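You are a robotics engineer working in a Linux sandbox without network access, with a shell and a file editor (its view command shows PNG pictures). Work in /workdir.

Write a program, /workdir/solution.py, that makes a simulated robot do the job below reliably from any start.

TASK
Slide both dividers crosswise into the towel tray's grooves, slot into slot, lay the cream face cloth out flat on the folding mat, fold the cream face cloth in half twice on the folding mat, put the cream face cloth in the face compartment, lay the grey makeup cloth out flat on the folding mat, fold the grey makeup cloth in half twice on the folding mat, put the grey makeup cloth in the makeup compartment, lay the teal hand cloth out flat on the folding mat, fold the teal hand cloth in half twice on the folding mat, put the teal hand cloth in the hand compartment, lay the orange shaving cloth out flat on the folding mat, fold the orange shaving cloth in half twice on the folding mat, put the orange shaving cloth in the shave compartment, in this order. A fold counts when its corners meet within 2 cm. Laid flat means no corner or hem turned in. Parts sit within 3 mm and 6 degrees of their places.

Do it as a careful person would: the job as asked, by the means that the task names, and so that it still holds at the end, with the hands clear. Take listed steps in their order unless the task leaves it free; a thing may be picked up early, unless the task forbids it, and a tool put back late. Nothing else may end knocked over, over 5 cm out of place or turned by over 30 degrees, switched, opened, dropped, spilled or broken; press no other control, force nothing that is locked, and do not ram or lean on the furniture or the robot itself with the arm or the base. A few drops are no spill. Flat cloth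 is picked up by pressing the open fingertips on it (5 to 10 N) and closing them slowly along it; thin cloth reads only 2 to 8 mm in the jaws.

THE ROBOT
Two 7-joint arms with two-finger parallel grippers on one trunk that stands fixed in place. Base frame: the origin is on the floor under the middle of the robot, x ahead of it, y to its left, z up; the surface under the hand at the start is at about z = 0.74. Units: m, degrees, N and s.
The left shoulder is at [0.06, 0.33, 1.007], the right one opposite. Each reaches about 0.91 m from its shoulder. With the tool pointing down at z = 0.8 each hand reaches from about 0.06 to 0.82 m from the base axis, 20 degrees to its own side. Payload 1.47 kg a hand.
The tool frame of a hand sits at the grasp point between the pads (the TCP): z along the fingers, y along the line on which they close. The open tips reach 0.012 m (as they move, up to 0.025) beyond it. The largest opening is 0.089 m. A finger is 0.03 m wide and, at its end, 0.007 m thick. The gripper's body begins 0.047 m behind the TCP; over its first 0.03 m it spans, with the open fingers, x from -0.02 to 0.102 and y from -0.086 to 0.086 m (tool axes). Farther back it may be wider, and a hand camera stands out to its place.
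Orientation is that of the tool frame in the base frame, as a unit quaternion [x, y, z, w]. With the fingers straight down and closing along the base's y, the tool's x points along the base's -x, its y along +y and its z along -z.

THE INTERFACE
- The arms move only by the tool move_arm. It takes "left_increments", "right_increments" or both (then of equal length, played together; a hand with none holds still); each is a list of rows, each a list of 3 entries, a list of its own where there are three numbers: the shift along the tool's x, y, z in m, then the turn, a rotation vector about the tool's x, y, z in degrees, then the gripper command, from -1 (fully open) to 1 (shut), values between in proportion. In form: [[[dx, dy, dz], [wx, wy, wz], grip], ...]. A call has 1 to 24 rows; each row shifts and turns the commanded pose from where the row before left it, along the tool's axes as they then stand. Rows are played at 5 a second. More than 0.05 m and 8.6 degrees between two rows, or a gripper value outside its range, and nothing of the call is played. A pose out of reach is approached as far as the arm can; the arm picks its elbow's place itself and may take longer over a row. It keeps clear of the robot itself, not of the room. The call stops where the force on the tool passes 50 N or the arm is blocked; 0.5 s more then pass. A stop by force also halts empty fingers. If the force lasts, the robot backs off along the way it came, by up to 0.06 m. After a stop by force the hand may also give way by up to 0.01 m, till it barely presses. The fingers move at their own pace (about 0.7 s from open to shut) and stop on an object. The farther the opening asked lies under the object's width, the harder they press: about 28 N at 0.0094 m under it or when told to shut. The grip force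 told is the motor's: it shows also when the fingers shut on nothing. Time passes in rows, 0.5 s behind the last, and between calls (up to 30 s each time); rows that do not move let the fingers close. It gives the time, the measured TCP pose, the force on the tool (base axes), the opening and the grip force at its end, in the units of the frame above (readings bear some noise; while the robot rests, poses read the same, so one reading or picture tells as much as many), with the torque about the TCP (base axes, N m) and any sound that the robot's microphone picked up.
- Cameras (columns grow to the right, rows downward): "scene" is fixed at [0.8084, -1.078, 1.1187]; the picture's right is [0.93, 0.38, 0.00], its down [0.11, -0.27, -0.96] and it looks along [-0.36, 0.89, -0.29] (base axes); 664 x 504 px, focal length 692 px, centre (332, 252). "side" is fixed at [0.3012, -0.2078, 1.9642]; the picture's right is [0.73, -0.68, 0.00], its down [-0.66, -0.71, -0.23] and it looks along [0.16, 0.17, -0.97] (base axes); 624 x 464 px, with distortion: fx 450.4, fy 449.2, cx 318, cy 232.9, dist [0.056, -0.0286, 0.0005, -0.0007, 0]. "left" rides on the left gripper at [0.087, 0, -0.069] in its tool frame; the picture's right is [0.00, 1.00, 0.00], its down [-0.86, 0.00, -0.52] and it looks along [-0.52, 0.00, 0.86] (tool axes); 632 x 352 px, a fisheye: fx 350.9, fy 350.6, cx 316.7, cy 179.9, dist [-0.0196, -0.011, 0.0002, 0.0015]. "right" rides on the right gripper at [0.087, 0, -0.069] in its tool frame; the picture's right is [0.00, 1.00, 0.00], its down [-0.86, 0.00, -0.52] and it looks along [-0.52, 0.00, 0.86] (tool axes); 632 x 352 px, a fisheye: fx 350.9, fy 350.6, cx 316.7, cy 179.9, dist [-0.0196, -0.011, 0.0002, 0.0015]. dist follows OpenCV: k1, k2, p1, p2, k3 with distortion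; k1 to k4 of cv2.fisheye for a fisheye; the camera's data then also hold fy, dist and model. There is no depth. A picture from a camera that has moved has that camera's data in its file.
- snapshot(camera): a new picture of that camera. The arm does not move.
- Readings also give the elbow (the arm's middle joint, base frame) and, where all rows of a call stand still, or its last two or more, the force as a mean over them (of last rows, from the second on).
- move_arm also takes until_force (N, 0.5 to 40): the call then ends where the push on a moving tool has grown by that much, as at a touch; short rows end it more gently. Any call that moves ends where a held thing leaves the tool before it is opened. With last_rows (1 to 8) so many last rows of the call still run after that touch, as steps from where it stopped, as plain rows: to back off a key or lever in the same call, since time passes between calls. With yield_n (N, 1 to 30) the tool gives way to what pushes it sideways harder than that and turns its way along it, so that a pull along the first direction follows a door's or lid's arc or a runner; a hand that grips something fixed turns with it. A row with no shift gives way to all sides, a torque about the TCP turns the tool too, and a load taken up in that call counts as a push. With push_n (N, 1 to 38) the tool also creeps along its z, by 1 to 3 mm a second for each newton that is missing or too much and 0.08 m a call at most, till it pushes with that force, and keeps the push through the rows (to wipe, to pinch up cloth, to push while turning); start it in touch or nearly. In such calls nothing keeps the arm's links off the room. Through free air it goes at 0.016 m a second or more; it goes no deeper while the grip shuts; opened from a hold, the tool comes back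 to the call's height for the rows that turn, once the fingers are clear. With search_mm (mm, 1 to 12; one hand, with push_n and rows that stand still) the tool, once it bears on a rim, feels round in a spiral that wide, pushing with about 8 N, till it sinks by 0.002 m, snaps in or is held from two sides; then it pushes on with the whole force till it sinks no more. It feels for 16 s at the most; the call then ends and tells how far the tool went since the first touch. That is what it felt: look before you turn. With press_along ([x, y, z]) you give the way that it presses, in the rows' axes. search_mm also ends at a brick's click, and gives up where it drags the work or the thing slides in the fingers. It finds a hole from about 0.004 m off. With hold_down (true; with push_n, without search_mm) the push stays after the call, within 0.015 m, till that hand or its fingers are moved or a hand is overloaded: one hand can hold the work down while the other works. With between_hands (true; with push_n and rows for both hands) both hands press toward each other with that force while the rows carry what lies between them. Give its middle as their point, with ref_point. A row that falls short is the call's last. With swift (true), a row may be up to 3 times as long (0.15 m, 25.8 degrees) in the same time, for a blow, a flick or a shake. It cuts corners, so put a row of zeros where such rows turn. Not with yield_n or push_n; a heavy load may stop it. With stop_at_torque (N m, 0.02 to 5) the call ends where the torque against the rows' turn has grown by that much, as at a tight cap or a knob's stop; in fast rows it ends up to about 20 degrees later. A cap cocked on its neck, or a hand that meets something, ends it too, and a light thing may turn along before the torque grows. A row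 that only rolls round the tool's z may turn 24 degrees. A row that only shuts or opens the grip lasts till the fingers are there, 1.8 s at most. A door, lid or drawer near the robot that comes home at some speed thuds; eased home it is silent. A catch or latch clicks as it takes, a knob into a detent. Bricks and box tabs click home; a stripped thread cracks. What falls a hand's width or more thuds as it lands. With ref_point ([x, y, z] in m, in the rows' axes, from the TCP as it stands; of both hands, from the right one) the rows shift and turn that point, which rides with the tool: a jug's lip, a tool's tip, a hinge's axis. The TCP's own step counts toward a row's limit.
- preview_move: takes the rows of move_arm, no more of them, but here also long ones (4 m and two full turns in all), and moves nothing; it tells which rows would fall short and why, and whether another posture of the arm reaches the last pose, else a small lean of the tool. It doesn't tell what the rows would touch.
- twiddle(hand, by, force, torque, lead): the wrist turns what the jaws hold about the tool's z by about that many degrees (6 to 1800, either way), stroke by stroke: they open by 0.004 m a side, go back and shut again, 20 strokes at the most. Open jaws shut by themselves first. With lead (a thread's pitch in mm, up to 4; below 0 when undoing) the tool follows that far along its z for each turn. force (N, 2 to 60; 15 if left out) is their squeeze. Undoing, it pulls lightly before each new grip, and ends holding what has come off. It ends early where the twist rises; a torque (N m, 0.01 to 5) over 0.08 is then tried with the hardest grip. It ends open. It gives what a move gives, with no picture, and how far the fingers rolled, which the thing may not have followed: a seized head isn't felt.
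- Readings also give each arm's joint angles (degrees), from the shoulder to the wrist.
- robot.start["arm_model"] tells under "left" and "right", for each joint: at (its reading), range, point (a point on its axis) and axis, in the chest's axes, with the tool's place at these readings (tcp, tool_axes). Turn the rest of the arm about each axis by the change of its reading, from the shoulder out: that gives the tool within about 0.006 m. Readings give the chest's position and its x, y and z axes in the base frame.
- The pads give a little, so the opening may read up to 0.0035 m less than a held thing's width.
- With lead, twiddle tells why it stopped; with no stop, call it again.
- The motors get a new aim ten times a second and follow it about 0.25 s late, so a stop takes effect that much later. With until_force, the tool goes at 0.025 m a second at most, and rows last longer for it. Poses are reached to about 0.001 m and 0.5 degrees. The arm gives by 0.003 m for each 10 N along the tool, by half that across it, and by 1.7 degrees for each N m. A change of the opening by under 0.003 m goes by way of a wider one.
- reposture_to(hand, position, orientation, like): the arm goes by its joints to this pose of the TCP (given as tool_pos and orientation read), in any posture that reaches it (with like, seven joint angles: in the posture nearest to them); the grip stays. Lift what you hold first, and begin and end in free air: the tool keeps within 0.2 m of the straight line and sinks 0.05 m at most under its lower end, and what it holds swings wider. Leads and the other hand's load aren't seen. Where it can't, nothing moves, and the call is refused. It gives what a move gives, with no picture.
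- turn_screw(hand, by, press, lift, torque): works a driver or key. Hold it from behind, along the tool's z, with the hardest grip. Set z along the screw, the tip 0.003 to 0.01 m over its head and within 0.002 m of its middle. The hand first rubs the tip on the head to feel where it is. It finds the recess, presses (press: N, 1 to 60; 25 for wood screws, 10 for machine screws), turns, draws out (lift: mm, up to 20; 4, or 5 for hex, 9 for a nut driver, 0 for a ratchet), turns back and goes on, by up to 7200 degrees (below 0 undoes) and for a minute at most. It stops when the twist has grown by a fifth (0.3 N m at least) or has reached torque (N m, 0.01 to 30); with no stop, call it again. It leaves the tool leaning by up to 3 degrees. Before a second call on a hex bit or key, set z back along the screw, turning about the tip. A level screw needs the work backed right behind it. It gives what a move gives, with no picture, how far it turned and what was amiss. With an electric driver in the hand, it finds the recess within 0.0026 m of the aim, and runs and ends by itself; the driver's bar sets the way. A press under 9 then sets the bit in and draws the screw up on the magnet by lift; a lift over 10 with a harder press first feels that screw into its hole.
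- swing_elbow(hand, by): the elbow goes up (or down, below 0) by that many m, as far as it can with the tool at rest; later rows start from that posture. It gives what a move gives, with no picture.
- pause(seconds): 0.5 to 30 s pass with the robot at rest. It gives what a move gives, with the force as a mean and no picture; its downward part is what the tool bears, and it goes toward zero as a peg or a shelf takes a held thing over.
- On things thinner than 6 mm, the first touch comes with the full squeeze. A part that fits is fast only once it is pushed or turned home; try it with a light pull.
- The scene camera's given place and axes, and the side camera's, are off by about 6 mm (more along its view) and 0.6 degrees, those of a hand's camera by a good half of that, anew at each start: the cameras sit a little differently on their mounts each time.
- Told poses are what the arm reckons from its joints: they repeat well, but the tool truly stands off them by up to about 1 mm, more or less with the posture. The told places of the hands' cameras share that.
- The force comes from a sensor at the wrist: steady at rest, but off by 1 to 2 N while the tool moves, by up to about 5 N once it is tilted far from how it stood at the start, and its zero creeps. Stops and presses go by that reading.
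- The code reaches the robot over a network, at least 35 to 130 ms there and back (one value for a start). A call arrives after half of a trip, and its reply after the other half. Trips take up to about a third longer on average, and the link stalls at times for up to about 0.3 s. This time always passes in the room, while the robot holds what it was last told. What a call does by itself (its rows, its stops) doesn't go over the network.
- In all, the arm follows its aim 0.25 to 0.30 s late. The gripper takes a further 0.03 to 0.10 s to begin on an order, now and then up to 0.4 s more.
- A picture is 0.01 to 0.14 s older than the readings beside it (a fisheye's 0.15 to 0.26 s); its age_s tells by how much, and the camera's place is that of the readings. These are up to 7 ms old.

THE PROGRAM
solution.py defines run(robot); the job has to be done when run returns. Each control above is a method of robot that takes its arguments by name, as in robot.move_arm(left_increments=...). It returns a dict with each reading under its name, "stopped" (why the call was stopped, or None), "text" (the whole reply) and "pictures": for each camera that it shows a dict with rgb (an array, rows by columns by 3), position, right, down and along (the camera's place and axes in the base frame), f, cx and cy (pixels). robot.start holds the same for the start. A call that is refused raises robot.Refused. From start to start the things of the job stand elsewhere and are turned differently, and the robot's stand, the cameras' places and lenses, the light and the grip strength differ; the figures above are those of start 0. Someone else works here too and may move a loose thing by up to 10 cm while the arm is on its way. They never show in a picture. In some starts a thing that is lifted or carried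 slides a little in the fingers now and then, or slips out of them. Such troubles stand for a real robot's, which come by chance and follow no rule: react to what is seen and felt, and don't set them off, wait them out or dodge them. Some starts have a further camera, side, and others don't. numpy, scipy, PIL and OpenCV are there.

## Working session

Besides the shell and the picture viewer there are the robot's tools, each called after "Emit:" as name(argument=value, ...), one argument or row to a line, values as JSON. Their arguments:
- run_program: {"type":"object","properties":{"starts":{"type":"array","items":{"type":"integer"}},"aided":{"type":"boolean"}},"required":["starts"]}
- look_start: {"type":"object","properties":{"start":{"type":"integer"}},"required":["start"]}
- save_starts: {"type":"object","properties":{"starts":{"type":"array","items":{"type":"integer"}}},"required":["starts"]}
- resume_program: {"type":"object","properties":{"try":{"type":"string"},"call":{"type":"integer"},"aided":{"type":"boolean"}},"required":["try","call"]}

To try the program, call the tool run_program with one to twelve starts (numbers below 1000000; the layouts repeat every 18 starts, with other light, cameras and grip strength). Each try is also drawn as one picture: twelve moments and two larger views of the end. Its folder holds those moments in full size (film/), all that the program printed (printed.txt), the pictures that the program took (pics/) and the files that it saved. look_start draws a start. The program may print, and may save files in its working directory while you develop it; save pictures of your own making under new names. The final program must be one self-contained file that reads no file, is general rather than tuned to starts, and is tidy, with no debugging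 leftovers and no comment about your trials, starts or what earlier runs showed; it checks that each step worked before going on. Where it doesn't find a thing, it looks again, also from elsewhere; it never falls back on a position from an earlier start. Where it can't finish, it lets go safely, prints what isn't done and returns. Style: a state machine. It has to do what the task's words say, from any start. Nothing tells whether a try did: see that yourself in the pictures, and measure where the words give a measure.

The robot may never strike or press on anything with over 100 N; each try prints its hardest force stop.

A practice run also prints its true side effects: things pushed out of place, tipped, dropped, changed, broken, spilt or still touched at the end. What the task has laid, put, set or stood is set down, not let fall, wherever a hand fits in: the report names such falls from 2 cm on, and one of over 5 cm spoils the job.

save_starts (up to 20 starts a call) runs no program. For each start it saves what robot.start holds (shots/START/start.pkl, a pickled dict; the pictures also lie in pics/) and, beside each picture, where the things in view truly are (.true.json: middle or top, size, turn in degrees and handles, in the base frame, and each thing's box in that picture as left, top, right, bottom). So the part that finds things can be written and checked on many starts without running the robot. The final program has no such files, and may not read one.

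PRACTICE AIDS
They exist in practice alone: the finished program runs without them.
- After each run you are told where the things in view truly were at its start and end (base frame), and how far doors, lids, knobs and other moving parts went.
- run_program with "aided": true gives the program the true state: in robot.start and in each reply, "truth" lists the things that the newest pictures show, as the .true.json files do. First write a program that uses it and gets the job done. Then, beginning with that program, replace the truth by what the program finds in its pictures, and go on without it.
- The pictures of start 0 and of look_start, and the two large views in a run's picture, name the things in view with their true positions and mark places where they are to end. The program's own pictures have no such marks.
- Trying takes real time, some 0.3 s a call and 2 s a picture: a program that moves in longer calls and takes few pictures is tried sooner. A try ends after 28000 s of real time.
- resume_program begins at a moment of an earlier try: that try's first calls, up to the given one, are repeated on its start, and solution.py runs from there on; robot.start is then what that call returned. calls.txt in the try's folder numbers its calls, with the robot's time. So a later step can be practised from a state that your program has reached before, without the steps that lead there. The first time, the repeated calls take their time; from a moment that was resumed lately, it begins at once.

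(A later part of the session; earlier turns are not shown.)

Emit:
run_program(
  starts=[4008,4009,4010,4011,4012,4013,4014,4015,4016,4017,4018,4019],
)

```text
start 4008: the program ran to its end; ended at 1106 s after 520 calls; force stops 0; side effects: none; picture: runs/049_start4008/film.png
truly, at the start (base frame, m): short tray divider middle [0.695, -0.37, 0.766], turned -90.0 degrees; long tray divider middle [0.735, -0.37, 0.766], turned -90.0 degrees; cream face cloth middle [0.394, 0.348, 0.759], its own corners [[0.314, 0.286, 0.743], [0.412, 0.312, 0.742], [0.49, 0.313, 0.746], [0.343, 0.471, 0.748]], 38% lying open; folding mat top [0.415, 0.05, 0.743], turned -90.0 degrees; face compartment top [0.389, -0.255, 0.745], turned -90.0 degrees; grey makeup cloth middle [0.703, 0.374, 0.759], its own corners [[0.756, 0.299, 0.743], [0.755, 0.401, 0.744], [0.748, 0.463, 0.743], [0.589, 0.323, 0.747]], 37% lying open; makeup compartment top [0.389, -0.426, 0.745], turned -90.0 degrees; teal hand cloth middle [0.672, 0.163, 0.758], its own corners [[0.676, 0.252, 0.749], [0.727, 0.16, 0.743], [0.54, 0.115, 0.746], [0.752, 0.082, 0.745]], 37% lying open; hand compartment top [0.57, -0.255, 0.745], turned -90.0 degrees; orange shaving cloth middle [0.646, -0.061, 0.759], its own corners [[0.585, 0.019, 0.743], [0.601, -0.076, 0.743], [0.6, -0.151, 0.745], [0.772, -0.018, 0.749]], 39% lying open; shave compartment top [0.57, -0.426, 0.745], turned -90.0 degrees; bamboo towel tray middle [0.48, -0.34, 0.76], turned -90.0 degrees
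truly, at the end (base frame, m): short tray divider middle [0.487, -0.345, 0.767], turned -90.0 degrees; long tray divider middle [0.487, -0.345, 0.767], turned 0.0 degrees; cream face cloth middle [0.395, -0.26, 0.758], its own corners [[0.338, -0.198, 0.763], [0.34, -0.184, 0.756], [0.339, -0.195, 0.751], [0.34, -0.205, 0.748]], 27% lying open; folding mat top [0.415, 0.05, 0.743], turned -90.0 degrees; face compartment top [0.395, -0.26, 0.745], turned -90.0 degrees; grey makeup cloth middle [0.395, -0.439, 0.757], its own corners [[0.336, -0.37, 0.756], [0.334, -0.386, 0.767], [0.33, -0.385, 0.748], [0.333, -0.375, 0.753]], 27% lying open; makeup compartment top [0.396, -0.431, 0.745], turned -90.0 degrees; teal hand cloth middle [0.573, -0.267, 0.758], its own corners [[0.511, -0.205, 0.753], [0.514, -0.2, 0.757], [0.516, -0.212, 0.765], [0.505, -0.214, 0.748]], 28% lying open; hand compartment top [0.576, -0.259, 0.745], turned -90.0 degrees; orange shaving cloth middle [0.571, -0.433, 0.757], its own corners [[0.513, -0.38, 0.765], [0.515, -0.363, 0.761], [0.513, -0.367, 0.753], [0.512, -0.374, 0.748]], 27% lying open; shave compartment top [0.577, -0.43, 0.745], turned -90.0 degrees; bamboo towel tray middle [0.486, -0.345, 0.76], turned -90.0 degrees
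Done: the dividers sit and the four cloths are stowed.

start 4009: the program ran to its end; ended at 1342 s after 616 calls; force stops 0; side effects: none; picture: runs/049_start4009/film.png
truly, at the start (base frame, m): short tray divider middle [0.695, -0.37, 0.766], turned -90.0 degrees; long tray divider middle [0.735, -0.37, 0.766], turned -90.0 degrees; cream face cloth middle [0.366, 0.338, 0.759], its own corners [[0.294, 0.284, 0.743], [0.393, 0.267, 0.744], [0.458, 0.285, 0.743], [0.33, 0.457, 0.748]], 37% lying open; folding mat top [0.415, 0.05, 0.743], turned -90.0 degrees; face compartment top [0.389, -0.255, 0.745], turned -90.0 degrees; grey makeup cloth middle [0.714, 0.391, 0.76], its own corners [[0.777, 0.313, 0.743], [0.752, 0.406, 0.742], [0.741, 0.488, 0.745], [0.603, 0.328, 0.748]], 36% lying open; makeup compartment top [0.389, -0.426, 0.745], turned -90.0 degrees; teal hand cloth middle [0.672, 0.163, 0.758], its own corners [[0.676, 0.252, 0.749], [0.727, 0.16, 0.743], [0.54, 0.115, 0.746], [0.752, 0.082, 0.745]], 37% lying open; hand compartment top [0.57, -0.255, 0.745], turned -90.0 degrees; orange shaving cloth middle [0.646, -0.061, 0.759], its own corners [[0.585, 0.019, 0.743], [0.601, -0.076, 0.743], [0.6, -0.151, 0.745], [0.772, -0.018, 0.749]], 39% lying open; shave compartment top [0.57, -0.426, 0.745], turned -90.0 degrees; bamboo towel tray middle [0.48, -0.34, 0.76], turned -90.0 degrees
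truly, at the end (base frame, m): short tray divider middle [0.481, -0.347, 0.767], turned -90.0 degrees; long tray divider middle [0.481, -0.346, 0.767], turned 0.0 degrees; cream face cloth middle [0.387, -0.268, 0.758], its own corners [[0.329, -0.2, 0.752], [0.328, -0.198, 0.758], [0.329, -0.211, 0.767], [0.334, -0.208, 0.748]], 27% lying open; folding mat top [0.415, 0.05, 0.743], turned -90.0 degrees; face compartment top [0.39, -0.261, 0.745], turned -90.0 degrees; grey makeup cloth middle [0.379, -0.438, 0.757], its own corners [[0.321, -0.385, 0.765], [0.32, -0.372, 0.759], [0.316, -0.37, 0.753], [0.317, -0.386, 0.748]], 27% lying open; makeup compartment top [0.39, -0.432, 0.745], turned -90.0 degrees; teal hand cloth middle [0.567, -0.267, 0.758], its own corners [[0.512, -0.197, 0.751], [0.509, -0.209, 0.748], [0.513, -0.207, 0.766], [0.509, -0.199, 0.758]], 27% lying open; hand compartment top [0.571, -0.261, 0.745], turned -90.0 degrees; orange shaving cloth middle [0.565, -0.437, 0.758], its own corners [[0.51, -0.378, 0.748], [0.508, -0.366, 0.753], [0.503, -0.373, 0.76], [0.505, -0.382, 0.767]], 27% lying open; shave compartment top [0.571, -0.432, 0.745], turned -90.0 degrees; bamboo towel tray middle [0.481, -0.347, 0.76], turned -90.0 degrees
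Done: the dividers sit and the four cloths are stowed.

start 4010: the program ran to its end; ended at 1419 s after 655 calls; force stops 0; side effects: none; picture: runs/049_start4010/film.png
truly, at the start (base frame, m): short tray divider middle [0.695, -0.37, 0.766], turned -90.0 degrees; long tray divider middle [0.735, -0.37, 0.766], turned -90.0 degrees; cream face cloth middle [0.376, 0.374, 0.759], its own corners [[0.306, 0.32, 0.743], [0.402, 0.301, 0.744], [0.463, 0.316, 0.743], [0.341, 0.495, 0.748]], 37% lying open; folding mat top [0.415, 0.05, 0.743], turned -90.0 degrees; face compartment top [0.389, -0.255, 0.745], turned -90.0 degrees; grey makeup cloth middle [0.673, 0.418, 0.761], its own corners [[0.732, 0.34, 0.743], [0.712, 0.437, 0.742], [0.719, 0.505, 0.746], [0.553, 0.372, 0.747]], 36% lying open; makeup compartment top [0.389, -0.426, 0.745], turned -90.0 degrees; teal hand cloth middle [0.68, 0.174, 0.757], its own corners [[0.665, 0.262, 0.746], [0.734, 0.185, 0.743], [0.549, 0.108, 0.749], [0.779, 0.102, 0.746]], 39% lying open; hand compartment top [0.57, -0.255, 0.745], turned -90.0 degrees; orange shaving cloth middle [0.646, -0.061, 0.759], its own corners [[0.585, 0.019, 0.743], [0.601, -0.076, 0.743], [0.6, -0.151, 0.745], [0.772, -0.018, 0.749]], 39% lying open; shave compartment top [0.57, -0.426, 0.745], turned -90.0 degrees; bamboo towel tray middle [0.48, -0.34, 0.76], turned -90.0 degrees
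truly, at the end (base frame, m): short tray divider middle [0.483, -0.348, 0.767], turned -90.0 degrees; long tray divider middle [0.483, -0.348, 0.767], turned 0.0 degrees; cream face cloth middle [0.386, -0.268, 0.757], its own corners [[0.331, -0.21, 0.765], [0.332, -0.199, 0.759], [0.328, -0.198, 0.753], [0.325, -0.21, 0.748]], 27% lying open; folding mat top [0.415, 0.05, 0.743], turned -90.0 degrees; face compartment top [0.392, -0.263, 0.745], turned -90.0 degrees; grey makeup cloth middle [0.386, -0.44, 0.757], its own corners [[0.331, -0.381, 0.765], [0.334, -0.368, 0.76], [0.328, -0.37, 0.753], [0.325, -0.38, 0.748]], 27% lying open; makeup compartment top [0.392, -0.434, 0.745], turned -90.0 degrees; teal hand cloth middle [0.57, -0.27, 0.758], its own corners [[0.51, -0.216, 0.765], [0.508, -0.205, 0.759], [0.513, -0.2, 0.753], [0.513, -0.213, 0.748]], 26% lying open; hand compartment top [0.573, -0.263, 0.745], turned -90.0 degrees; orange shaving cloth middle [0.571, -0.439, 0.757], its own corners [[0.514, -0.38, 0.748], [0.511, -0.385, 0.766], [0.511, -0.375, 0.76], [0.513, -0.368, 0.751]], 27% lying open; shave compartment top [0.573, -0.434, 0.745], turned -90.0 degrees; bamboo towel tray middle [0.483, -0.349, 0.76], turned -90.0 degrees
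Done: the dividers sit and the four cloths are stowed.

start 4011: the program ran to its end; ended at 1055 s after 495 calls; force stops 0; side effects: none; picture: runs/049_start4011/film.png
truly, at the start (base frame, m): short tray divider middle [0.745, -0.32, 0.766], turned -90.0 degrees; long tray divider middle [0.785, -0.32, 0.766], turned -90.0 degrees; cream face cloth middle [0.45, 0.422, 0.761], its own corners [[0.38, 0.353, 0.743], [0.474, 0.386, 0.743], [0.547, 0.408, 0.745], [0.382, 0.534, 0.746]], 35% lying open; folding mat top [0.465, 0.1, 0.743], turned -90.0 degrees; face compartment top [0.439, -0.205, 0.745], turned -90.0 degrees; grey makeup cloth middle [0.732, 0.439, 0.758], its own corners [[0.759, 0.317, 0.744], [0.778, 0.452, 0.743], [0.775, 0.53, 0.746], [0.61, 0.399, 0.749]], 41% lying open; makeup compartment top [0.439, -0.376, 0.745], turned -90.0 degrees; teal hand cloth middle [0.722, 0.213, 0.758], its own corners [[0.726, 0.302, 0.749], [0.777, 0.21, 0.743], [0.59, 0.165, 0.746], [0.802, 0.132, 0.745]], 37% lying open; hand compartment top [0.62, -0.205, 0.745], turned -90.0 degrees; orange shaving cloth middle [0.696, -0.011, 0.759], its own corners [[0.635, 0.069, 0.743], [0.651, -0.026, 0.743], [0.65, -0.101, 0.745], [0.822, 0.032, 0.749]], 39% lying open; shave compartment top [0.62, -0.376, 0.745], turned -90.0 degrees; bamboo towel tray middle [0.53, -0.29, 0.76], turned -90.0 degrees
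truly, at the end (base frame, m): short tray divider middle [0.536, -0.295, 0.767], turned -89.0 degrees; long tray divider middle [0.536, -0.295, 0.767], turned 1.0 degrees; cream face cloth middle [0.44, -0.217, 0.757], its own corners [[0.382, -0.158, 0.765], [0.383, -0.149, 0.759], [0.384, -0.148, 0.752], [0.377, -0.161, 0.748]], 28% lying open; folding mat top [0.465, 0.1, 0.743], turned -90.0 degrees; face compartment top [0.444, -0.211, 0.745], turned -89.0 degrees; grey makeup cloth middle [0.44, -0.386, 0.757], its own corners [[0.37, -0.341, 0.749], [0.37, -0.342, 0.767], [0.374, -0.327, 0.759], [0.371, -0.329, 0.751]], 26% lying open; makeup compartment top [0.446, -0.382, 0.745], turned -89.0 degrees; teal hand cloth middle [0.621, -0.213, 0.757], its own corners [[0.561, -0.158, 0.765], [0.56, -0.149, 0.759], [0.564, -0.145, 0.751], [0.56, -0.158, 0.748]], 27% lying open; hand compartment top [0.625, -0.208, 0.745], turned -89.0 degrees; orange shaving cloth middle [0.625, -0.384, 0.758], its own corners [[0.57, -0.316, 0.752], [0.569, -0.311, 0.76], [0.569, -0.323, 0.766], [0.571, -0.328, 0.748]], 26% lying open; shave compartment top [0.627, -0.379, 0.745], turned -89.0 degrees; bamboo towel tray middle [0.535, -0.295, 0.76], turned -89.0 degrees
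Done: the dividers sit and the four cloths are stowed.

start 4012: the program ran to its end; ended at 1010 s after 453 calls; force stops 0; side effects: none; picture: runs/049_start4012/film.png
truly, at the start (base frame, m): short tray divider middle [0.695, -0.32, 0.766], turned -90.0 degrees; long tray divider middle [0.735, -0.32, 0.766], turned -90.0 degrees; cream face cloth middle [0.401, 0.402, 0.76], its own corners [[0.329, 0.329, 0.743], [0.423, 0.365, 0.743], [0.499, 0.387, 0.745], [0.327, 0.507, 0.749]], 35% lying open; folding mat top [0.415, 0.1, 0.743], turned -90.0 degrees; face compartment top [0.39, -0.205, 0.745], turned -90.0 degrees; grey makeup cloth middle [0.689, 0.469, 0.76], its own corners [[0.749, 0.384, 0.764], [0.731, 0.485, 0.743], [0.717, 0.567, 0.746], [0.582, 0.405, 0.749]], 35% lying open; makeup compartment top [0.39, -0.376, 0.745], turned -90.0 degrees; teal hand cloth middle [0.698, 0.219, 0.758], its own corners [[0.704, 0.313, 0.757], [0.749, 0.213, 0.743], [0.559, 0.175, 0.747], [0.776, 0.14, 0.743]], 37% lying open; hand compartment top [0.571, -0.205, 0.745], turned -90.0 degrees; orange shaving cloth middle [0.646, -0.01, 0.759], its own corners [[0.585, 0.069, 0.743], [0.601, -0.026, 0.743], [0.6, -0.101, 0.745], [0.772, 0.032, 0.749]], 39% lying open; shave compartment top [0.571, -0.376, 0.745], turned -90.0 degrees; bamboo towel tray middle [0.48, -0.29, 0.76], turned -90.0 degrees
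truly, at the end (base frame, m): short tray divider middle [0.482, -0.295, 0.767], turned -90.0 degrees; long tray divider middle [0.482, -0.295, 0.767], turned 0.0 degrees; cream face cloth middle [0.387, -0.219, 0.757], its own corners [[0.326, -0.153, 0.754], [0.331, -0.149, 0.76], [0.332, -0.162, 0.77], [0.324, -0.161, 0.748]], 28% lying open; folding mat top [0.415, 0.1, 0.743], turned -90.0 degrees; face compartment top [0.391, -0.21, 0.745], turned -90.0 degrees; grey makeup cloth middle [0.392, -0.388, 0.757], its own corners [[0.331, -0.334, 0.765], [0.336, -0.321, 0.76], [0.33, -0.32, 0.753], [0.327, -0.329, 0.748]], 26% lying open; makeup compartment top [0.392, -0.381, 0.745], turned -90.0 degrees; teal hand cloth middle [0.569, -0.216, 0.757], its own corners [[0.509, -0.153, 0.762], [0.507, -0.149, 0.753], [0.512, -0.158, 0.748], [0.505, -0.165, 0.766]], 27% lying open; hand compartment top [0.572, -0.21, 0.745], turned -90.0 degrees; orange shaving cloth middle [0.569, -0.385, 0.757], its own corners [[0.512, -0.33, 0.765], [0.513, -0.316, 0.76], [0.512, -0.316, 0.752], [0.508, -0.328, 0.748]], 26% lying open; shave compartment top [0.573, -0.381, 0.745], turned -90.0 degrees; bamboo towel tray middle [0.482, -0.295, 0.76], turned -90.0 degrees
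Done: the dividers sit and the four cloths are stowed.

start 4013: the program ran to its end; ended at 789 s after 362 calls; force stops 0; side effects: none; picture: runs/049_start4013/film.png
truly, at the start (base frame, m): short tray divider middle [0.645, -0.27, 0.766], turned -90.0 degrees; long tray divider middle [0.685, -0.27, 0.766], turned -90.0 degrees; cream face cloth middle [0.328, 0.457, 0.759], its own corners [[0.256, 0.397, 0.743], [0.353, 0.396, 0.744], [0.414, 0.408, 0.743], [0.281, 0.578, 0.748]], 38% lying open; folding mat top [0.365, 0.15, 0.743], turned -90.0 degrees; face compartment top [0.339, -0.155, 0.745], turned -90.0 degrees; grey makeup cloth middle [0.654, 0.494, 0.759], its own corners [[0.708, 0.42, 0.743], [0.692, 0.505, 0.743], [0.701, 0.58, 0.744], [0.535, 0.443, 0.748]], 37% lying open; makeup compartment top [0.339, -0.326, 0.745], turned -90.0 degrees; teal hand cloth middle [0.624, 0.282, 0.758], its own corners [[0.636, 0.38, 0.751], [0.672, 0.273, 0.743], [0.487, 0.241, 0.746], [0.71, 0.195, 0.746]], 41% lying open; hand compartment top [0.52, -0.155, 0.745], turned -90.0 degrees; orange shaving cloth middle [0.596, 0.047, 0.76], its own corners [[0.536, 0.106, 0.744], [0.554, 0.032, 0.743], [0.553, -0.046, 0.746], [0.723, 0.087, 0.748]], 37% lying open; shave compartment top [0.52, -0.326, 0.745], turned -90.0 degrees
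truly, at the end (base frame, m): short tray divider middle [0.433, -0.247, 0.767], turned -90.0 degrees; long tray divider middle [0.433, -0.246, 0.767], turned 0.0 degrees; cream face cloth middle [0.338, -0.168, 0.757], its own corners [[0.285, -0.108, 0.765], [0.288, -0.097, 0.761], [0.28, -0.098, 0.753], [0.274, -0.11, 0.748]], 28% lying open; folding mat top [0.365, 0.15, 0.743], turned -90.0 degrees; face compartment top [0.342, -0.161, 0.745], turned -90.0 degrees; grey makeup cloth middle [0.338, -0.339, 0.757], its own corners [[0.279, -0.27, 0.754], [0.284, -0.271, 0.759], [0.286, -0.278, 0.767], [0.274, -0.284, 0.748]], 28% lying open; makeup compartment top [0.342, -0.332, 0.745], turned -90.0 degrees; teal hand cloth middle [0.523, -0.168, 0.757], its own corners [[0.464, -0.111, 0.765], [0.464, -0.098, 0.758], [0.469, -0.097, 0.753], [0.47, -0.112, 0.748]], 27% lying open; hand compartment top [0.523, -0.161, 0.745], turned -90.0 degrees; orange shaving cloth middle [0.523, -0.335, 0.757], its own corners [[0.468, -0.276, 0.765], [0.468, -0.266, 0.759], [0.464, -0.265, 0.753], [0.458, -0.278, 0.748]], 27% lying open; shave compartment top [0.523, -0.332, 0.745], turned -90.0 degrees; bamboo towel tray middle [0.433, -0.247, 0.76], turned -90.0 degrees
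Done: the dividers sit and the four cloths are stowed.

start 4014: the program ran to its end; ended at 1375 s after 627 calls; force stops 0; side effects: none; picture: runs/049_start4014/film.png
truly, at the start (base frame, m): short tray divider middle [0.695, -0.37, 0.766], turned -90.0 degrees; long tray divider middle [0.735, -0.37, 0.766], turned -90.0 degrees; cream face cloth middle [0.365, 0.347, 0.758], its own corners [[0.293, 0.293, 0.743], [0.389, 0.271, 0.744], [0.455, 0.288, 0.743], [0.33, 0.472, 0.748]], 40% lying open; folding mat top [0.415, 0.05, 0.743], turned -90.0 degrees; face compartment top [0.389, -0.255, 0.745], turned -90.0 degrees; grey makeup cloth middle [0.69, 0.414, 0.76], its own corners [[0.758, 0.331, 0.743], [0.731, 0.436, 0.743], [0.71, 0.511, 0.746], [0.582, 0.347, 0.749]], 35% lying open; makeup compartment top [0.389, -0.426, 0.745], turned -90.0 degrees; teal hand cloth middle [0.663, 0.178, 0.758], its own corners [[0.659, 0.261, 0.747], [0.713, 0.177, 0.743], [0.532, 0.115, 0.747], [0.755, 0.107, 0.745]], 39% lying open; hand compartment top [0.57, -0.255, 0.745], turned -90.0 degrees; orange shaving cloth middle [0.646, -0.061, 0.759], its own corners [[0.585, 0.019, 0.743], [0.601, -0.076, 0.743], [0.6, -0.151, 0.745], [0.772, -0.018, 0.749]], 39% lying open; shave compartment top [0.57, -0.426, 0.745], turned -90.0 degrees; bamboo towel tray middle [0.48, -0.34, 0.76], turned -90.0 degrees
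truly, at the end (base frame, m): short tray divider middle [0.484, -0.347, 0.767], turned -90.0 degrees; long tray divider middle [0.484, -0.346, 0.767], turned 0.0 degrees; cream face cloth middle [0.389, -0.269, 0.757], its own corners [[0.335, -0.21, 0.765], [0.336, -0.199, 0.76], [0.331, -0.2, 0.752], [0.325, -0.212, 0.748]], 28% lying open; folding mat top [0.415, 0.05, 0.743], turned -90.0 degrees; face compartment top [0.392, -0.262, 0.745], turned -90.0 degrees; grey makeup cloth middle [0.39, -0.438, 0.758], its own corners [[0.332, -0.383, 0.766], [0.331, -0.37, 0.76], [0.332, -0.369, 0.753], [0.333, -0.379, 0.748]], 27% lying open; makeup compartment top [0.393, -0.433, 0.745], turned -90.0 degrees; teal hand cloth middle [0.57, -0.268, 0.757], its own corners [[0.513, -0.202, 0.754], [0.511, -0.2, 0.759], [0.511, -0.214, 0.765], [0.508, -0.211, 0.748]], 27% lying open; hand compartment top [0.573, -0.26, 0.745], turned -90.0 degrees; orange shaving cloth middle [0.567, -0.441, 0.757], its own corners [[0.512, -0.383, 0.767], [0.51, -0.383, 0.748], [0.516, -0.37, 0.751], [0.512, -0.37, 0.756]], 26% lying open; shave compartment top [0.574, -0.431, 0.745], turned -90.0 degrees; bamboo towel tray middle [0.483, -0.347, 0.76], turned -90.0 degrees
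Done: the dividers sit and the four cloths are stowed.

start 4015: the program ran to its end; ended at 1310 s after 582 calls; force stops 0; side effects: none; picture: runs/049_start4015/film.png
truly, at the start (base frame, m): short tray divider middle [0.645, -0.32, 0.766], turned -90.0 degrees; long tray divider middle [0.685, -0.32, 0.766], turned -90.0 degrees; cream face cloth middle [0.315, 0.419, 0.76], its own corners [[0.241, 0.363, 0.743], [0.325, 0.382, 0.743], [0.4, 0.372, 0.75], [0.267, 0.539, 0.749]], 37% lying open; folding mat top [0.365, 0.1, 0.743], turned -90.0 degrees; face compartment top [0.339, -0.205, 0.745], turned -90.0 degrees; grey makeup cloth middle [0.6, 0.478, 0.76], its own corners [[0.653, 0.403, 0.743], [0.637, 0.493, 0.743], [0.637, 0.569, 0.744], [0.485, 0.431, 0.748]], 37% lying open; makeup compartment top [0.339, -0.376, 0.745], turned -90.0 degrees; teal hand cloth middle [0.65, 0.234, 0.757], its own corners [[0.654, 0.325, 0.743], [0.709, 0.24, 0.743], [0.524, 0.165, 0.744], [0.746, 0.166, 0.744]], 38% lying open; hand compartment top [0.52, -0.205, 0.745], turned -90.0 degrees; orange shaving cloth middle [0.621, -0.004, 0.759], its own corners [[0.566, 0.079, 0.743], [0.588, -0.021, 0.742], [0.585, -0.096, 0.746], [0.741, 0.049, 0.747]], 37% lying open; shave compartment top [0.52, -0.376, 0.745], turned -90.0 degrees; bamboo towel tray middle [0.43, -0.29, 0.76], turned -90.0 degrees
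truly, at the end (base frame, m): short tray divider middle [0.436, -0.299, 0.767], turned -90.0 degrees; long tray divider middle [0.435, -0.298, 0.767], turned 0.0 degrees; cream face cloth middle [0.344, -0.211, 0.759], its own corners [[0.288, -0.149, 0.763], [0.289, -0.137, 0.757], [0.29, -0.151, 0.752], [0.294, -0.153, 0.748]], 26% lying open; folding mat top [0.365, 0.1, 0.743], turned -90.0 degrees; face compartment top [0.345, -0.213, 0.745], turned -90.0 degrees; grey makeup cloth middle [0.34, -0.389, 0.759], its own corners [[0.282, -0.321, 0.767], [0.281, -0.322, 0.76], [0.288, -0.339, 0.756], [0.283, -0.333, 0.773]], 26% lying open; makeup compartment top [0.344, -0.384, 0.745], turned -90.0 degrees; teal hand cloth middle [0.521, -0.221, 0.757], its own corners [[0.464, -0.164, 0.766], [0.461, -0.153, 0.759], [0.464, -0.152, 0.754], [0.464, -0.162, 0.748]], 26% lying open; hand compartment top [0.526, -0.214, 0.745], turned -90.0 degrees; orange shaving cloth middle [0.52, -0.388, 0.757], its own corners [[0.464, -0.319, 0.758], [0.463, -0.332, 0.766], [0.457, -0.331, 0.749], [0.462, -0.319, 0.753]], 27% lying open; shave compartment top [0.525, -0.385, 0.745], turned -90.0 degrees; bamboo towel tray middle [0.435, -0.299, 0.76], turned -90.0 degrees
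Done: the dividers sit and the four cloths are stowed.

start 4016: the program ran to its end; ended at 856 s after 385 calls; force stops 0; side effects: none; picture: runs/049_start4016/film.png
truly, at the start (base frame, m): short tray divider middle [0.695, -0.37, 0.766], turned -90.0 degrees; long tray divider middle [0.735, -0.37, 0.766], turned -90.0 degrees; cream face cloth middle [0.392, 0.36, 0.76], its own corners [[0.319, 0.306, 0.743], [0.413, 0.287, 0.744], [0.477, 0.304, 0.743], [0.361, 0.485, 0.749]], 37% lying open; folding mat top [0.415, 0.05, 0.743], turned -90.0 degrees; face compartment top [0.389, -0.255, 0.745], turned -90.0 degrees; grey makeup cloth middle [0.704, 0.432, 0.759], its own corners [[0.776, 0.376, 0.743], [0.737, 0.461, 0.743], [0.7, 0.536, 0.745], [0.609, 0.341, 0.749]], 38% lying open; makeup compartment top [0.389, -0.426, 0.745], turned -90.0 degrees; teal hand cloth middle [0.688, 0.158, 0.76], its own corners [[0.692, 0.243, 0.765], [0.751, 0.165, 0.743], [0.553, 0.125, 0.748], [0.762, 0.065, 0.746]], 38% lying open; hand compartment top [0.57, -0.255, 0.745], turned -90.0 degrees; orange shaving cloth middle [0.646, -0.061, 0.759], its own corners [[0.585, 0.019, 0.743], [0.601, -0.076, 0.743], [0.6, -0.151, 0.745], [0.772, -0.018, 0.749]], 39% lying open; shave compartment top [0.57, -0.426, 0.745], turned -90.0 degrees; bamboo towel tray middle [0.48, -0.34, 0.76], turned -90.0 degrees
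truly, at the end (base frame, m): short tray divider middle [0.485, -0.347, 0.767], turned -90.0 degrees; long tray divider middle [0.485, -0.346, 0.767], turned 0.0 degrees; cream face cloth middle [0.389, -0.268, 0.757], its own corners [[0.333, -0.211, 0.765], [0.334, -0.2, 0.76], [0.329, -0.2, 0.753], [0.328, -0.21, 0.748]], 27% lying open; folding mat top [0.415, 0.05, 0.743], turned -90.0 degrees; face compartment top [0.394, -0.261, 0.745], turned -90.0 degrees; grey makeup cloth middle [0.391, -0.437, 0.757], its own corners [[0.337, -0.379, 0.765], [0.338, -0.366, 0.761], [0.338, -0.368, 0.753], [0.33, -0.378, 0.748]], 27% lying open; makeup compartment top [0.394, -0.432, 0.745], turned -90.0 degrees; teal hand cloth middle [0.57, -0.267, 0.757], its own corners [[0.506, -0.202, 0.754], [0.514, -0.202, 0.76], [0.511, -0.215, 0.765], [0.5, -0.215, 0.749]], 27% lying open; hand compartment top [0.575, -0.261, 0.745], turned -90.0 degrees; orange shaving cloth middle [0.572, -0.435, 0.757], its own corners [[0.517, -0.372, 0.766], [0.51, -0.381, 0.748], [0.517, -0.364, 0.751], [0.517, -0.366, 0.757]], 27% lying open; shave compartment top [0.575, -0.432, 0.745], turned -90.0 degrees; bamboo towel tray middle [0.485, -0.347, 0.76], turned -90.0 degrees
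Done: the dividers sit and the four cloths are stowed.

start 4017: the program ran to its end; ended at 733 s after 348 calls; force stops 0; side effects: none; picture: runs/049_start4017/film.png
truly, at the start (base frame, m): short tray divider middle [0.645, -0.42, 0.766], turned -90.0 degrees; long tray divider middle [0.685, -0.42, 0.766], turned -90.0 degrees; cream face cloth middle [0.333, 0.323, 0.76], its own corners [[0.261, 0.267, 0.743], [0.354, 0.254, 0.744], [0.418, 0.27, 0.743], [0.292, 0.444, 0.748]], 37% lying open; folding mat top [0.365, 0.0, 0.743], turned -90.0 degrees; face compartment top [0.339, -0.305, 0.745], turned -90.0 degrees; grey makeup cloth middle [0.664, 0.337, 0.76], its own corners [[0.716, 0.264, 0.743], [0.734, 0.365, 0.744], [0.717, 0.422, 0.743], [0.546, 0.297, 0.748]], 36% lying open; makeup compartment top [0.339, -0.476, 0.745], turned -90.0 degrees; teal hand cloth middle [0.641, 0.128, 0.759], its own corners [[0.639, 0.209, 0.75], [0.695, 0.124, 0.743], [0.509, 0.09, 0.747], [0.723, 0.044, 0.746]], 37% lying open; hand compartment top [0.52, -0.305, 0.745], turned -90.0 degrees; orange shaving cloth middle [0.596, -0.111, 0.759], its own corners [[0.535, -0.031, 0.743], [0.551, -0.126, 0.743], [0.55, -0.201, 0.745], [0.722, -0.068, 0.749]], 39% lying open; shave compartment top [0.52, -0.476, 0.745], turned -90.0 degrees; bamboo towel tray middle [0.43, -0.39, 0.76], turned -90.0 degrees
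truly, at the end (base frame, m): short tray divider middle [0.434, -0.395, 0.767], turned -90.0 degrees; long tray divider middle [0.434, -0.395, 0.767], turned 0.0 degrees; cream face cloth middle [0.34, -0.313, 0.758], its own corners [[0.283, -0.257, 0.765], [0.282, -0.242, 0.764], [0.28, -0.249, 0.753], [0.28, -0.256, 0.748]], 27% lying open; folding mat top [0.365, 0.0, 0.743], turned -90.0 degrees; face compartment top [0.344, -0.31, 0.745], turned -90.0 degrees; grey makeup cloth middle [0.342, -0.484, 0.757], its own corners [[0.281, -0.418, 0.753], [0.281, -0.417, 0.759], [0.282, -0.431, 0.768], [0.28, -0.435, 0.748]], 26% lying open; makeup compartment top [0.343, -0.481, 0.745], turned -90.0 degrees; teal hand cloth middle [0.524, -0.313, 0.758], its own corners [[0.471, -0.245, 0.749], [0.459, -0.248, 0.748], [0.46, -0.26, 0.76], [0.485, -0.252, 0.748]], 27% lying open; hand compartment top [0.525, -0.31, 0.745], turned -90.0 degrees; orange shaving cloth middle [0.519, -0.486, 0.757], its own corners [[0.465, -0.416, 0.752], [0.463, -0.426, 0.748], [0.461, -0.428, 0.765], [0.462, -0.414, 0.759]], 27% lying open; shave compartment top [0.524, -0.481, 0.745], turned -90.0 degrees; bamboo towel tray middle [0.434, -0.395, 0.76], turned -90.0 degrees
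Done: the dividers sit and the four cloths are stowed.

start 4018: the program ran to its end; ended at 820 s after 383 calls; force stops 0; side effects: none; picture: runs/049_start4018/film.png
truly, at the start (base frame, m): short tray divider middle [0.645, -0.42, 0.766], turned -90.0 degrees; long tray divider middle [0.685, -0.42, 0.766], turned -90.0 degrees; cream face cloth middle [0.323, 0.295, 0.76], its own corners [[0.255, 0.229, 0.743], [0.34, 0.251, 0.743], [0.408, 0.245, 0.746], [0.283, 0.416, 0.748]], 37% lying open; folding mat top [0.365, 0.0, 0.743], turned -90.0 degrees; face compartment top [0.339, -0.305, 0.745], turned -90.0 degrees; grey makeup cloth middle [0.625, 0.327, 0.76], its own corners [[0.678, 0.252, 0.743], [0.662, 0.342, 0.743], [0.661, 0.418, 0.743], [0.51, 0.281, 0.748]], 36% lying open; makeup compartment top [0.339, -0.476, 0.745], turned -90.0 degrees; teal hand cloth middle [0.622, 0.113, 0.758], its own corners [[0.626, 0.202, 0.749], [0.677, 0.11, 0.743], [0.49, 0.065, 0.746], [0.702, 0.032, 0.745]], 37% lying open; hand compartment top [0.52, -0.305, 0.745], turned -90.0 degrees; orange shaving cloth middle [0.596, -0.111, 0.759], its own corners [[0.535, -0.031, 0.743], [0.551, -0.126, 0.743], [0.55, -0.201, 0.745], [0.722, -0.068, 0.749]], 39% lying open; shave compartment top [0.52, -0.476, 0.745], turned -90.0 degrees; bamboo towel tray middle [0.43, -0.39, 0.76], turned -90.0 degrees
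truly, at the end (base frame, m): short tray divider middle [0.436, -0.396, 0.767], turned -90.0 degrees; long tray divider middle [0.436, -0.397, 0.767], turned 0.0 degrees; cream face cloth middle [0.339, -0.316, 0.758], its own corners [[0.286, -0.249, 0.753], [0.286, -0.241, 0.759], [0.287, -0.253, 0.768], [0.283, -0.254, 0.748]], 27% lying open; folding mat top [0.365, 0.0, 0.743], turned -90.0 degrees; face compartment top [0.345, -0.311, 0.745], turned -90.0 degrees; grey makeup cloth middle [0.343, -0.487, 0.757], its own corners [[0.284, -0.431, 0.765], [0.285, -0.419, 0.761], [0.285, -0.417, 0.753], [0.286, -0.429, 0.748]], 27% lying open; makeup compartment top [0.345, -0.482, 0.745], turned -90.0 degrees; teal hand cloth middle [0.524, -0.316, 0.757], its own corners [[0.466, -0.259, 0.765], [0.468, -0.249, 0.759], [0.465, -0.249, 0.753], [0.461, -0.26, 0.748]], 28% lying open; hand compartment top [0.526, -0.311, 0.745], turned -90.0 degrees; orange shaving cloth middle [0.522, -0.488, 0.757], its own corners [[0.465, -0.419, 0.76], [0.47, -0.416, 0.751], [0.467, -0.425, 0.748], [0.466, -0.43, 0.765]], 26% lying open; shave compartment top [0.526, -0.482, 0.745], turned -90.0 degrees; bamboo towel tray middle [0.435, -0.396, 0.76], turned -90.0 degrees
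Done: the dividers sit and the four cloths are stowed.

start 4019: the program ran to its end; ended at 823 s after 377 calls; force stops 0; side effects: none; picture: runs/049_start4019/film.png
truly, at the start (base frame, m): short tray divider middle [0.695, -0.37, 0.766], turned -90.0 degrees; long tray divider middle [0.735, -0.37, 0.766], turned -90.0 degrees; cream face cloth middle [0.388, 0.357, 0.761], its own corners [[0.304, 0.298, 0.748], [0.405, 0.318, 0.743], [0.485, 0.331, 0.745], [0.327, 0.467, 0.749]], 35% lying open; folding mat top [0.415, 0.05, 0.743], turned -90.0 degrees; face compartment top [0.389, -0.255, 0.745], turned -90.0 degrees; grey makeup cloth middle [0.701, 0.392, 0.759], its own corners [[0.749, 0.306, 0.744], [0.752, 0.401, 0.743], [0.768, 0.47, 0.744], [0.569, 0.381, 0.748]], 39% lying open; makeup compartment top [0.389, -0.426, 0.745], turned -90.0 degrees; teal hand cloth middle [0.672, 0.163, 0.758], its own corners [[0.676, 0.252, 0.749], [0.727, 0.16, 0.743], [0.54, 0.115, 0.746], [0.752, 0.082, 0.745]], 37% lying open; hand compartment top [0.57, -0.255, 0.745], turned -90.0 degrees; orange shaving cloth middle [0.646, -0.061, 0.759], its own corners [[0.585, 0.019, 0.743], [0.601, -0.076, 0.743], [0.6, -0.151, 0.745], [0.772, -0.018, 0.749]], 39% lying open; shave compartment top [0.57, -0.426, 0.745], turned -90.0 degrees; bamboo towel tray middle [0.48, -0.34, 0.76], turned -90.0 degrees
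truly, at the end (base frame, m): short tray divider middle [0.481, -0.343, 0.767], turned -90.0 degrees; long tray divider middle [0.48, -0.343, 0.767], turned 0.0 degrees; cream face cloth middle [0.386, -0.264, 0.757], its own corners [[0.325, -0.211, 0.764], [0.329, -0.194, 0.759], [0.327, -0.196, 0.753], [0.333, -0.205, 0.748]], 27% lying open; folding mat top [0.415, 0.05, 0.743], turned -90.0 degrees; face compartment top [0.389, -0.258, 0.745], turned -90.0 degrees; grey makeup cloth middle [0.385, -0.433, 0.757], its own corners [[0.325, -0.365, 0.758], [0.324, -0.364, 0.751], [0.325, -0.382, 0.748], [0.327, -0.377, 0.765]], 27% lying open; makeup compartment top [0.39, -0.429, 0.745], turned -90.0 degrees; teal hand cloth middle [0.566, -0.262, 0.757], its own corners [[0.509, -0.206, 0.767], [0.509, -0.203, 0.748], [0.508, -0.193, 0.754], [0.51, -0.191, 0.759]], 27% lying open; hand compartment top [0.57, -0.257, 0.745], turned -90.0 degrees; orange shaving cloth middle [0.565, -0.432, 0.757], its own corners [[0.51, -0.374, 0.748], [0.51, -0.361, 0.754], [0.504, -0.366, 0.759], [0.503, -0.377, 0.767]], 27% lying open; shave compartment top [0.571, -0.428, 0.745], turned -90.0 degrees; bamboo towel tray middle [0.48, -0.343, 0.76], turned -90.0 degrees
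Done: the dividers sit and the four cloths are stowed.
```

```bash
cd /workdir; ls runs | tail -15; ls runs/049_start4017/pics | tail -30; wc -l src/*
```

```text
046_start3174
047_start3181
048_start3181
049_start4008
049_start4009
049_start4010
049_start4011
049_start4012
049_start4013
049_start4014
049_start4015
049_start4016
049_start4017
049_start4018
049_start4019
326_left.json
326_left.png
333_left.json
333_left.png
334_right.json
334_right.png
342_left.json
342_left.png
343_right.json
343_right.png
351_left.json
351_left.png
352_right.json
352_right.png
359_left.json
359_left.png
360_right.json
360_right.png
371_left.json
371_left.png
372_right.json
372_right.png
377_right.json
377_right.png
389_right.json
389_right.png
394_right.json
394_right.png
396_right.json
396_right.png
    94 src/a_head.py
   242 src/b_motion.py
    64 src/base0.py
   205 src/c_vision.py
   199 src/d_eyes.py
    32 src/dev.py
    74 src/e_outline.py
   804 src/g_job.py
    43 src/kin.py
    12 src/p1.py
    34 src/p2.py
    65 src/p3.py
    38 src/p4.py
    24 src/p5.py
    42 src/p6.py
    19 src/p7.py
    22 src/p8.py
    44 src/q.py
     4 src/x1.py
    17 src/x2.py
     6 src/x3.py
     5 src/x4.py
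    15 src/x5.py
  2104 total
```

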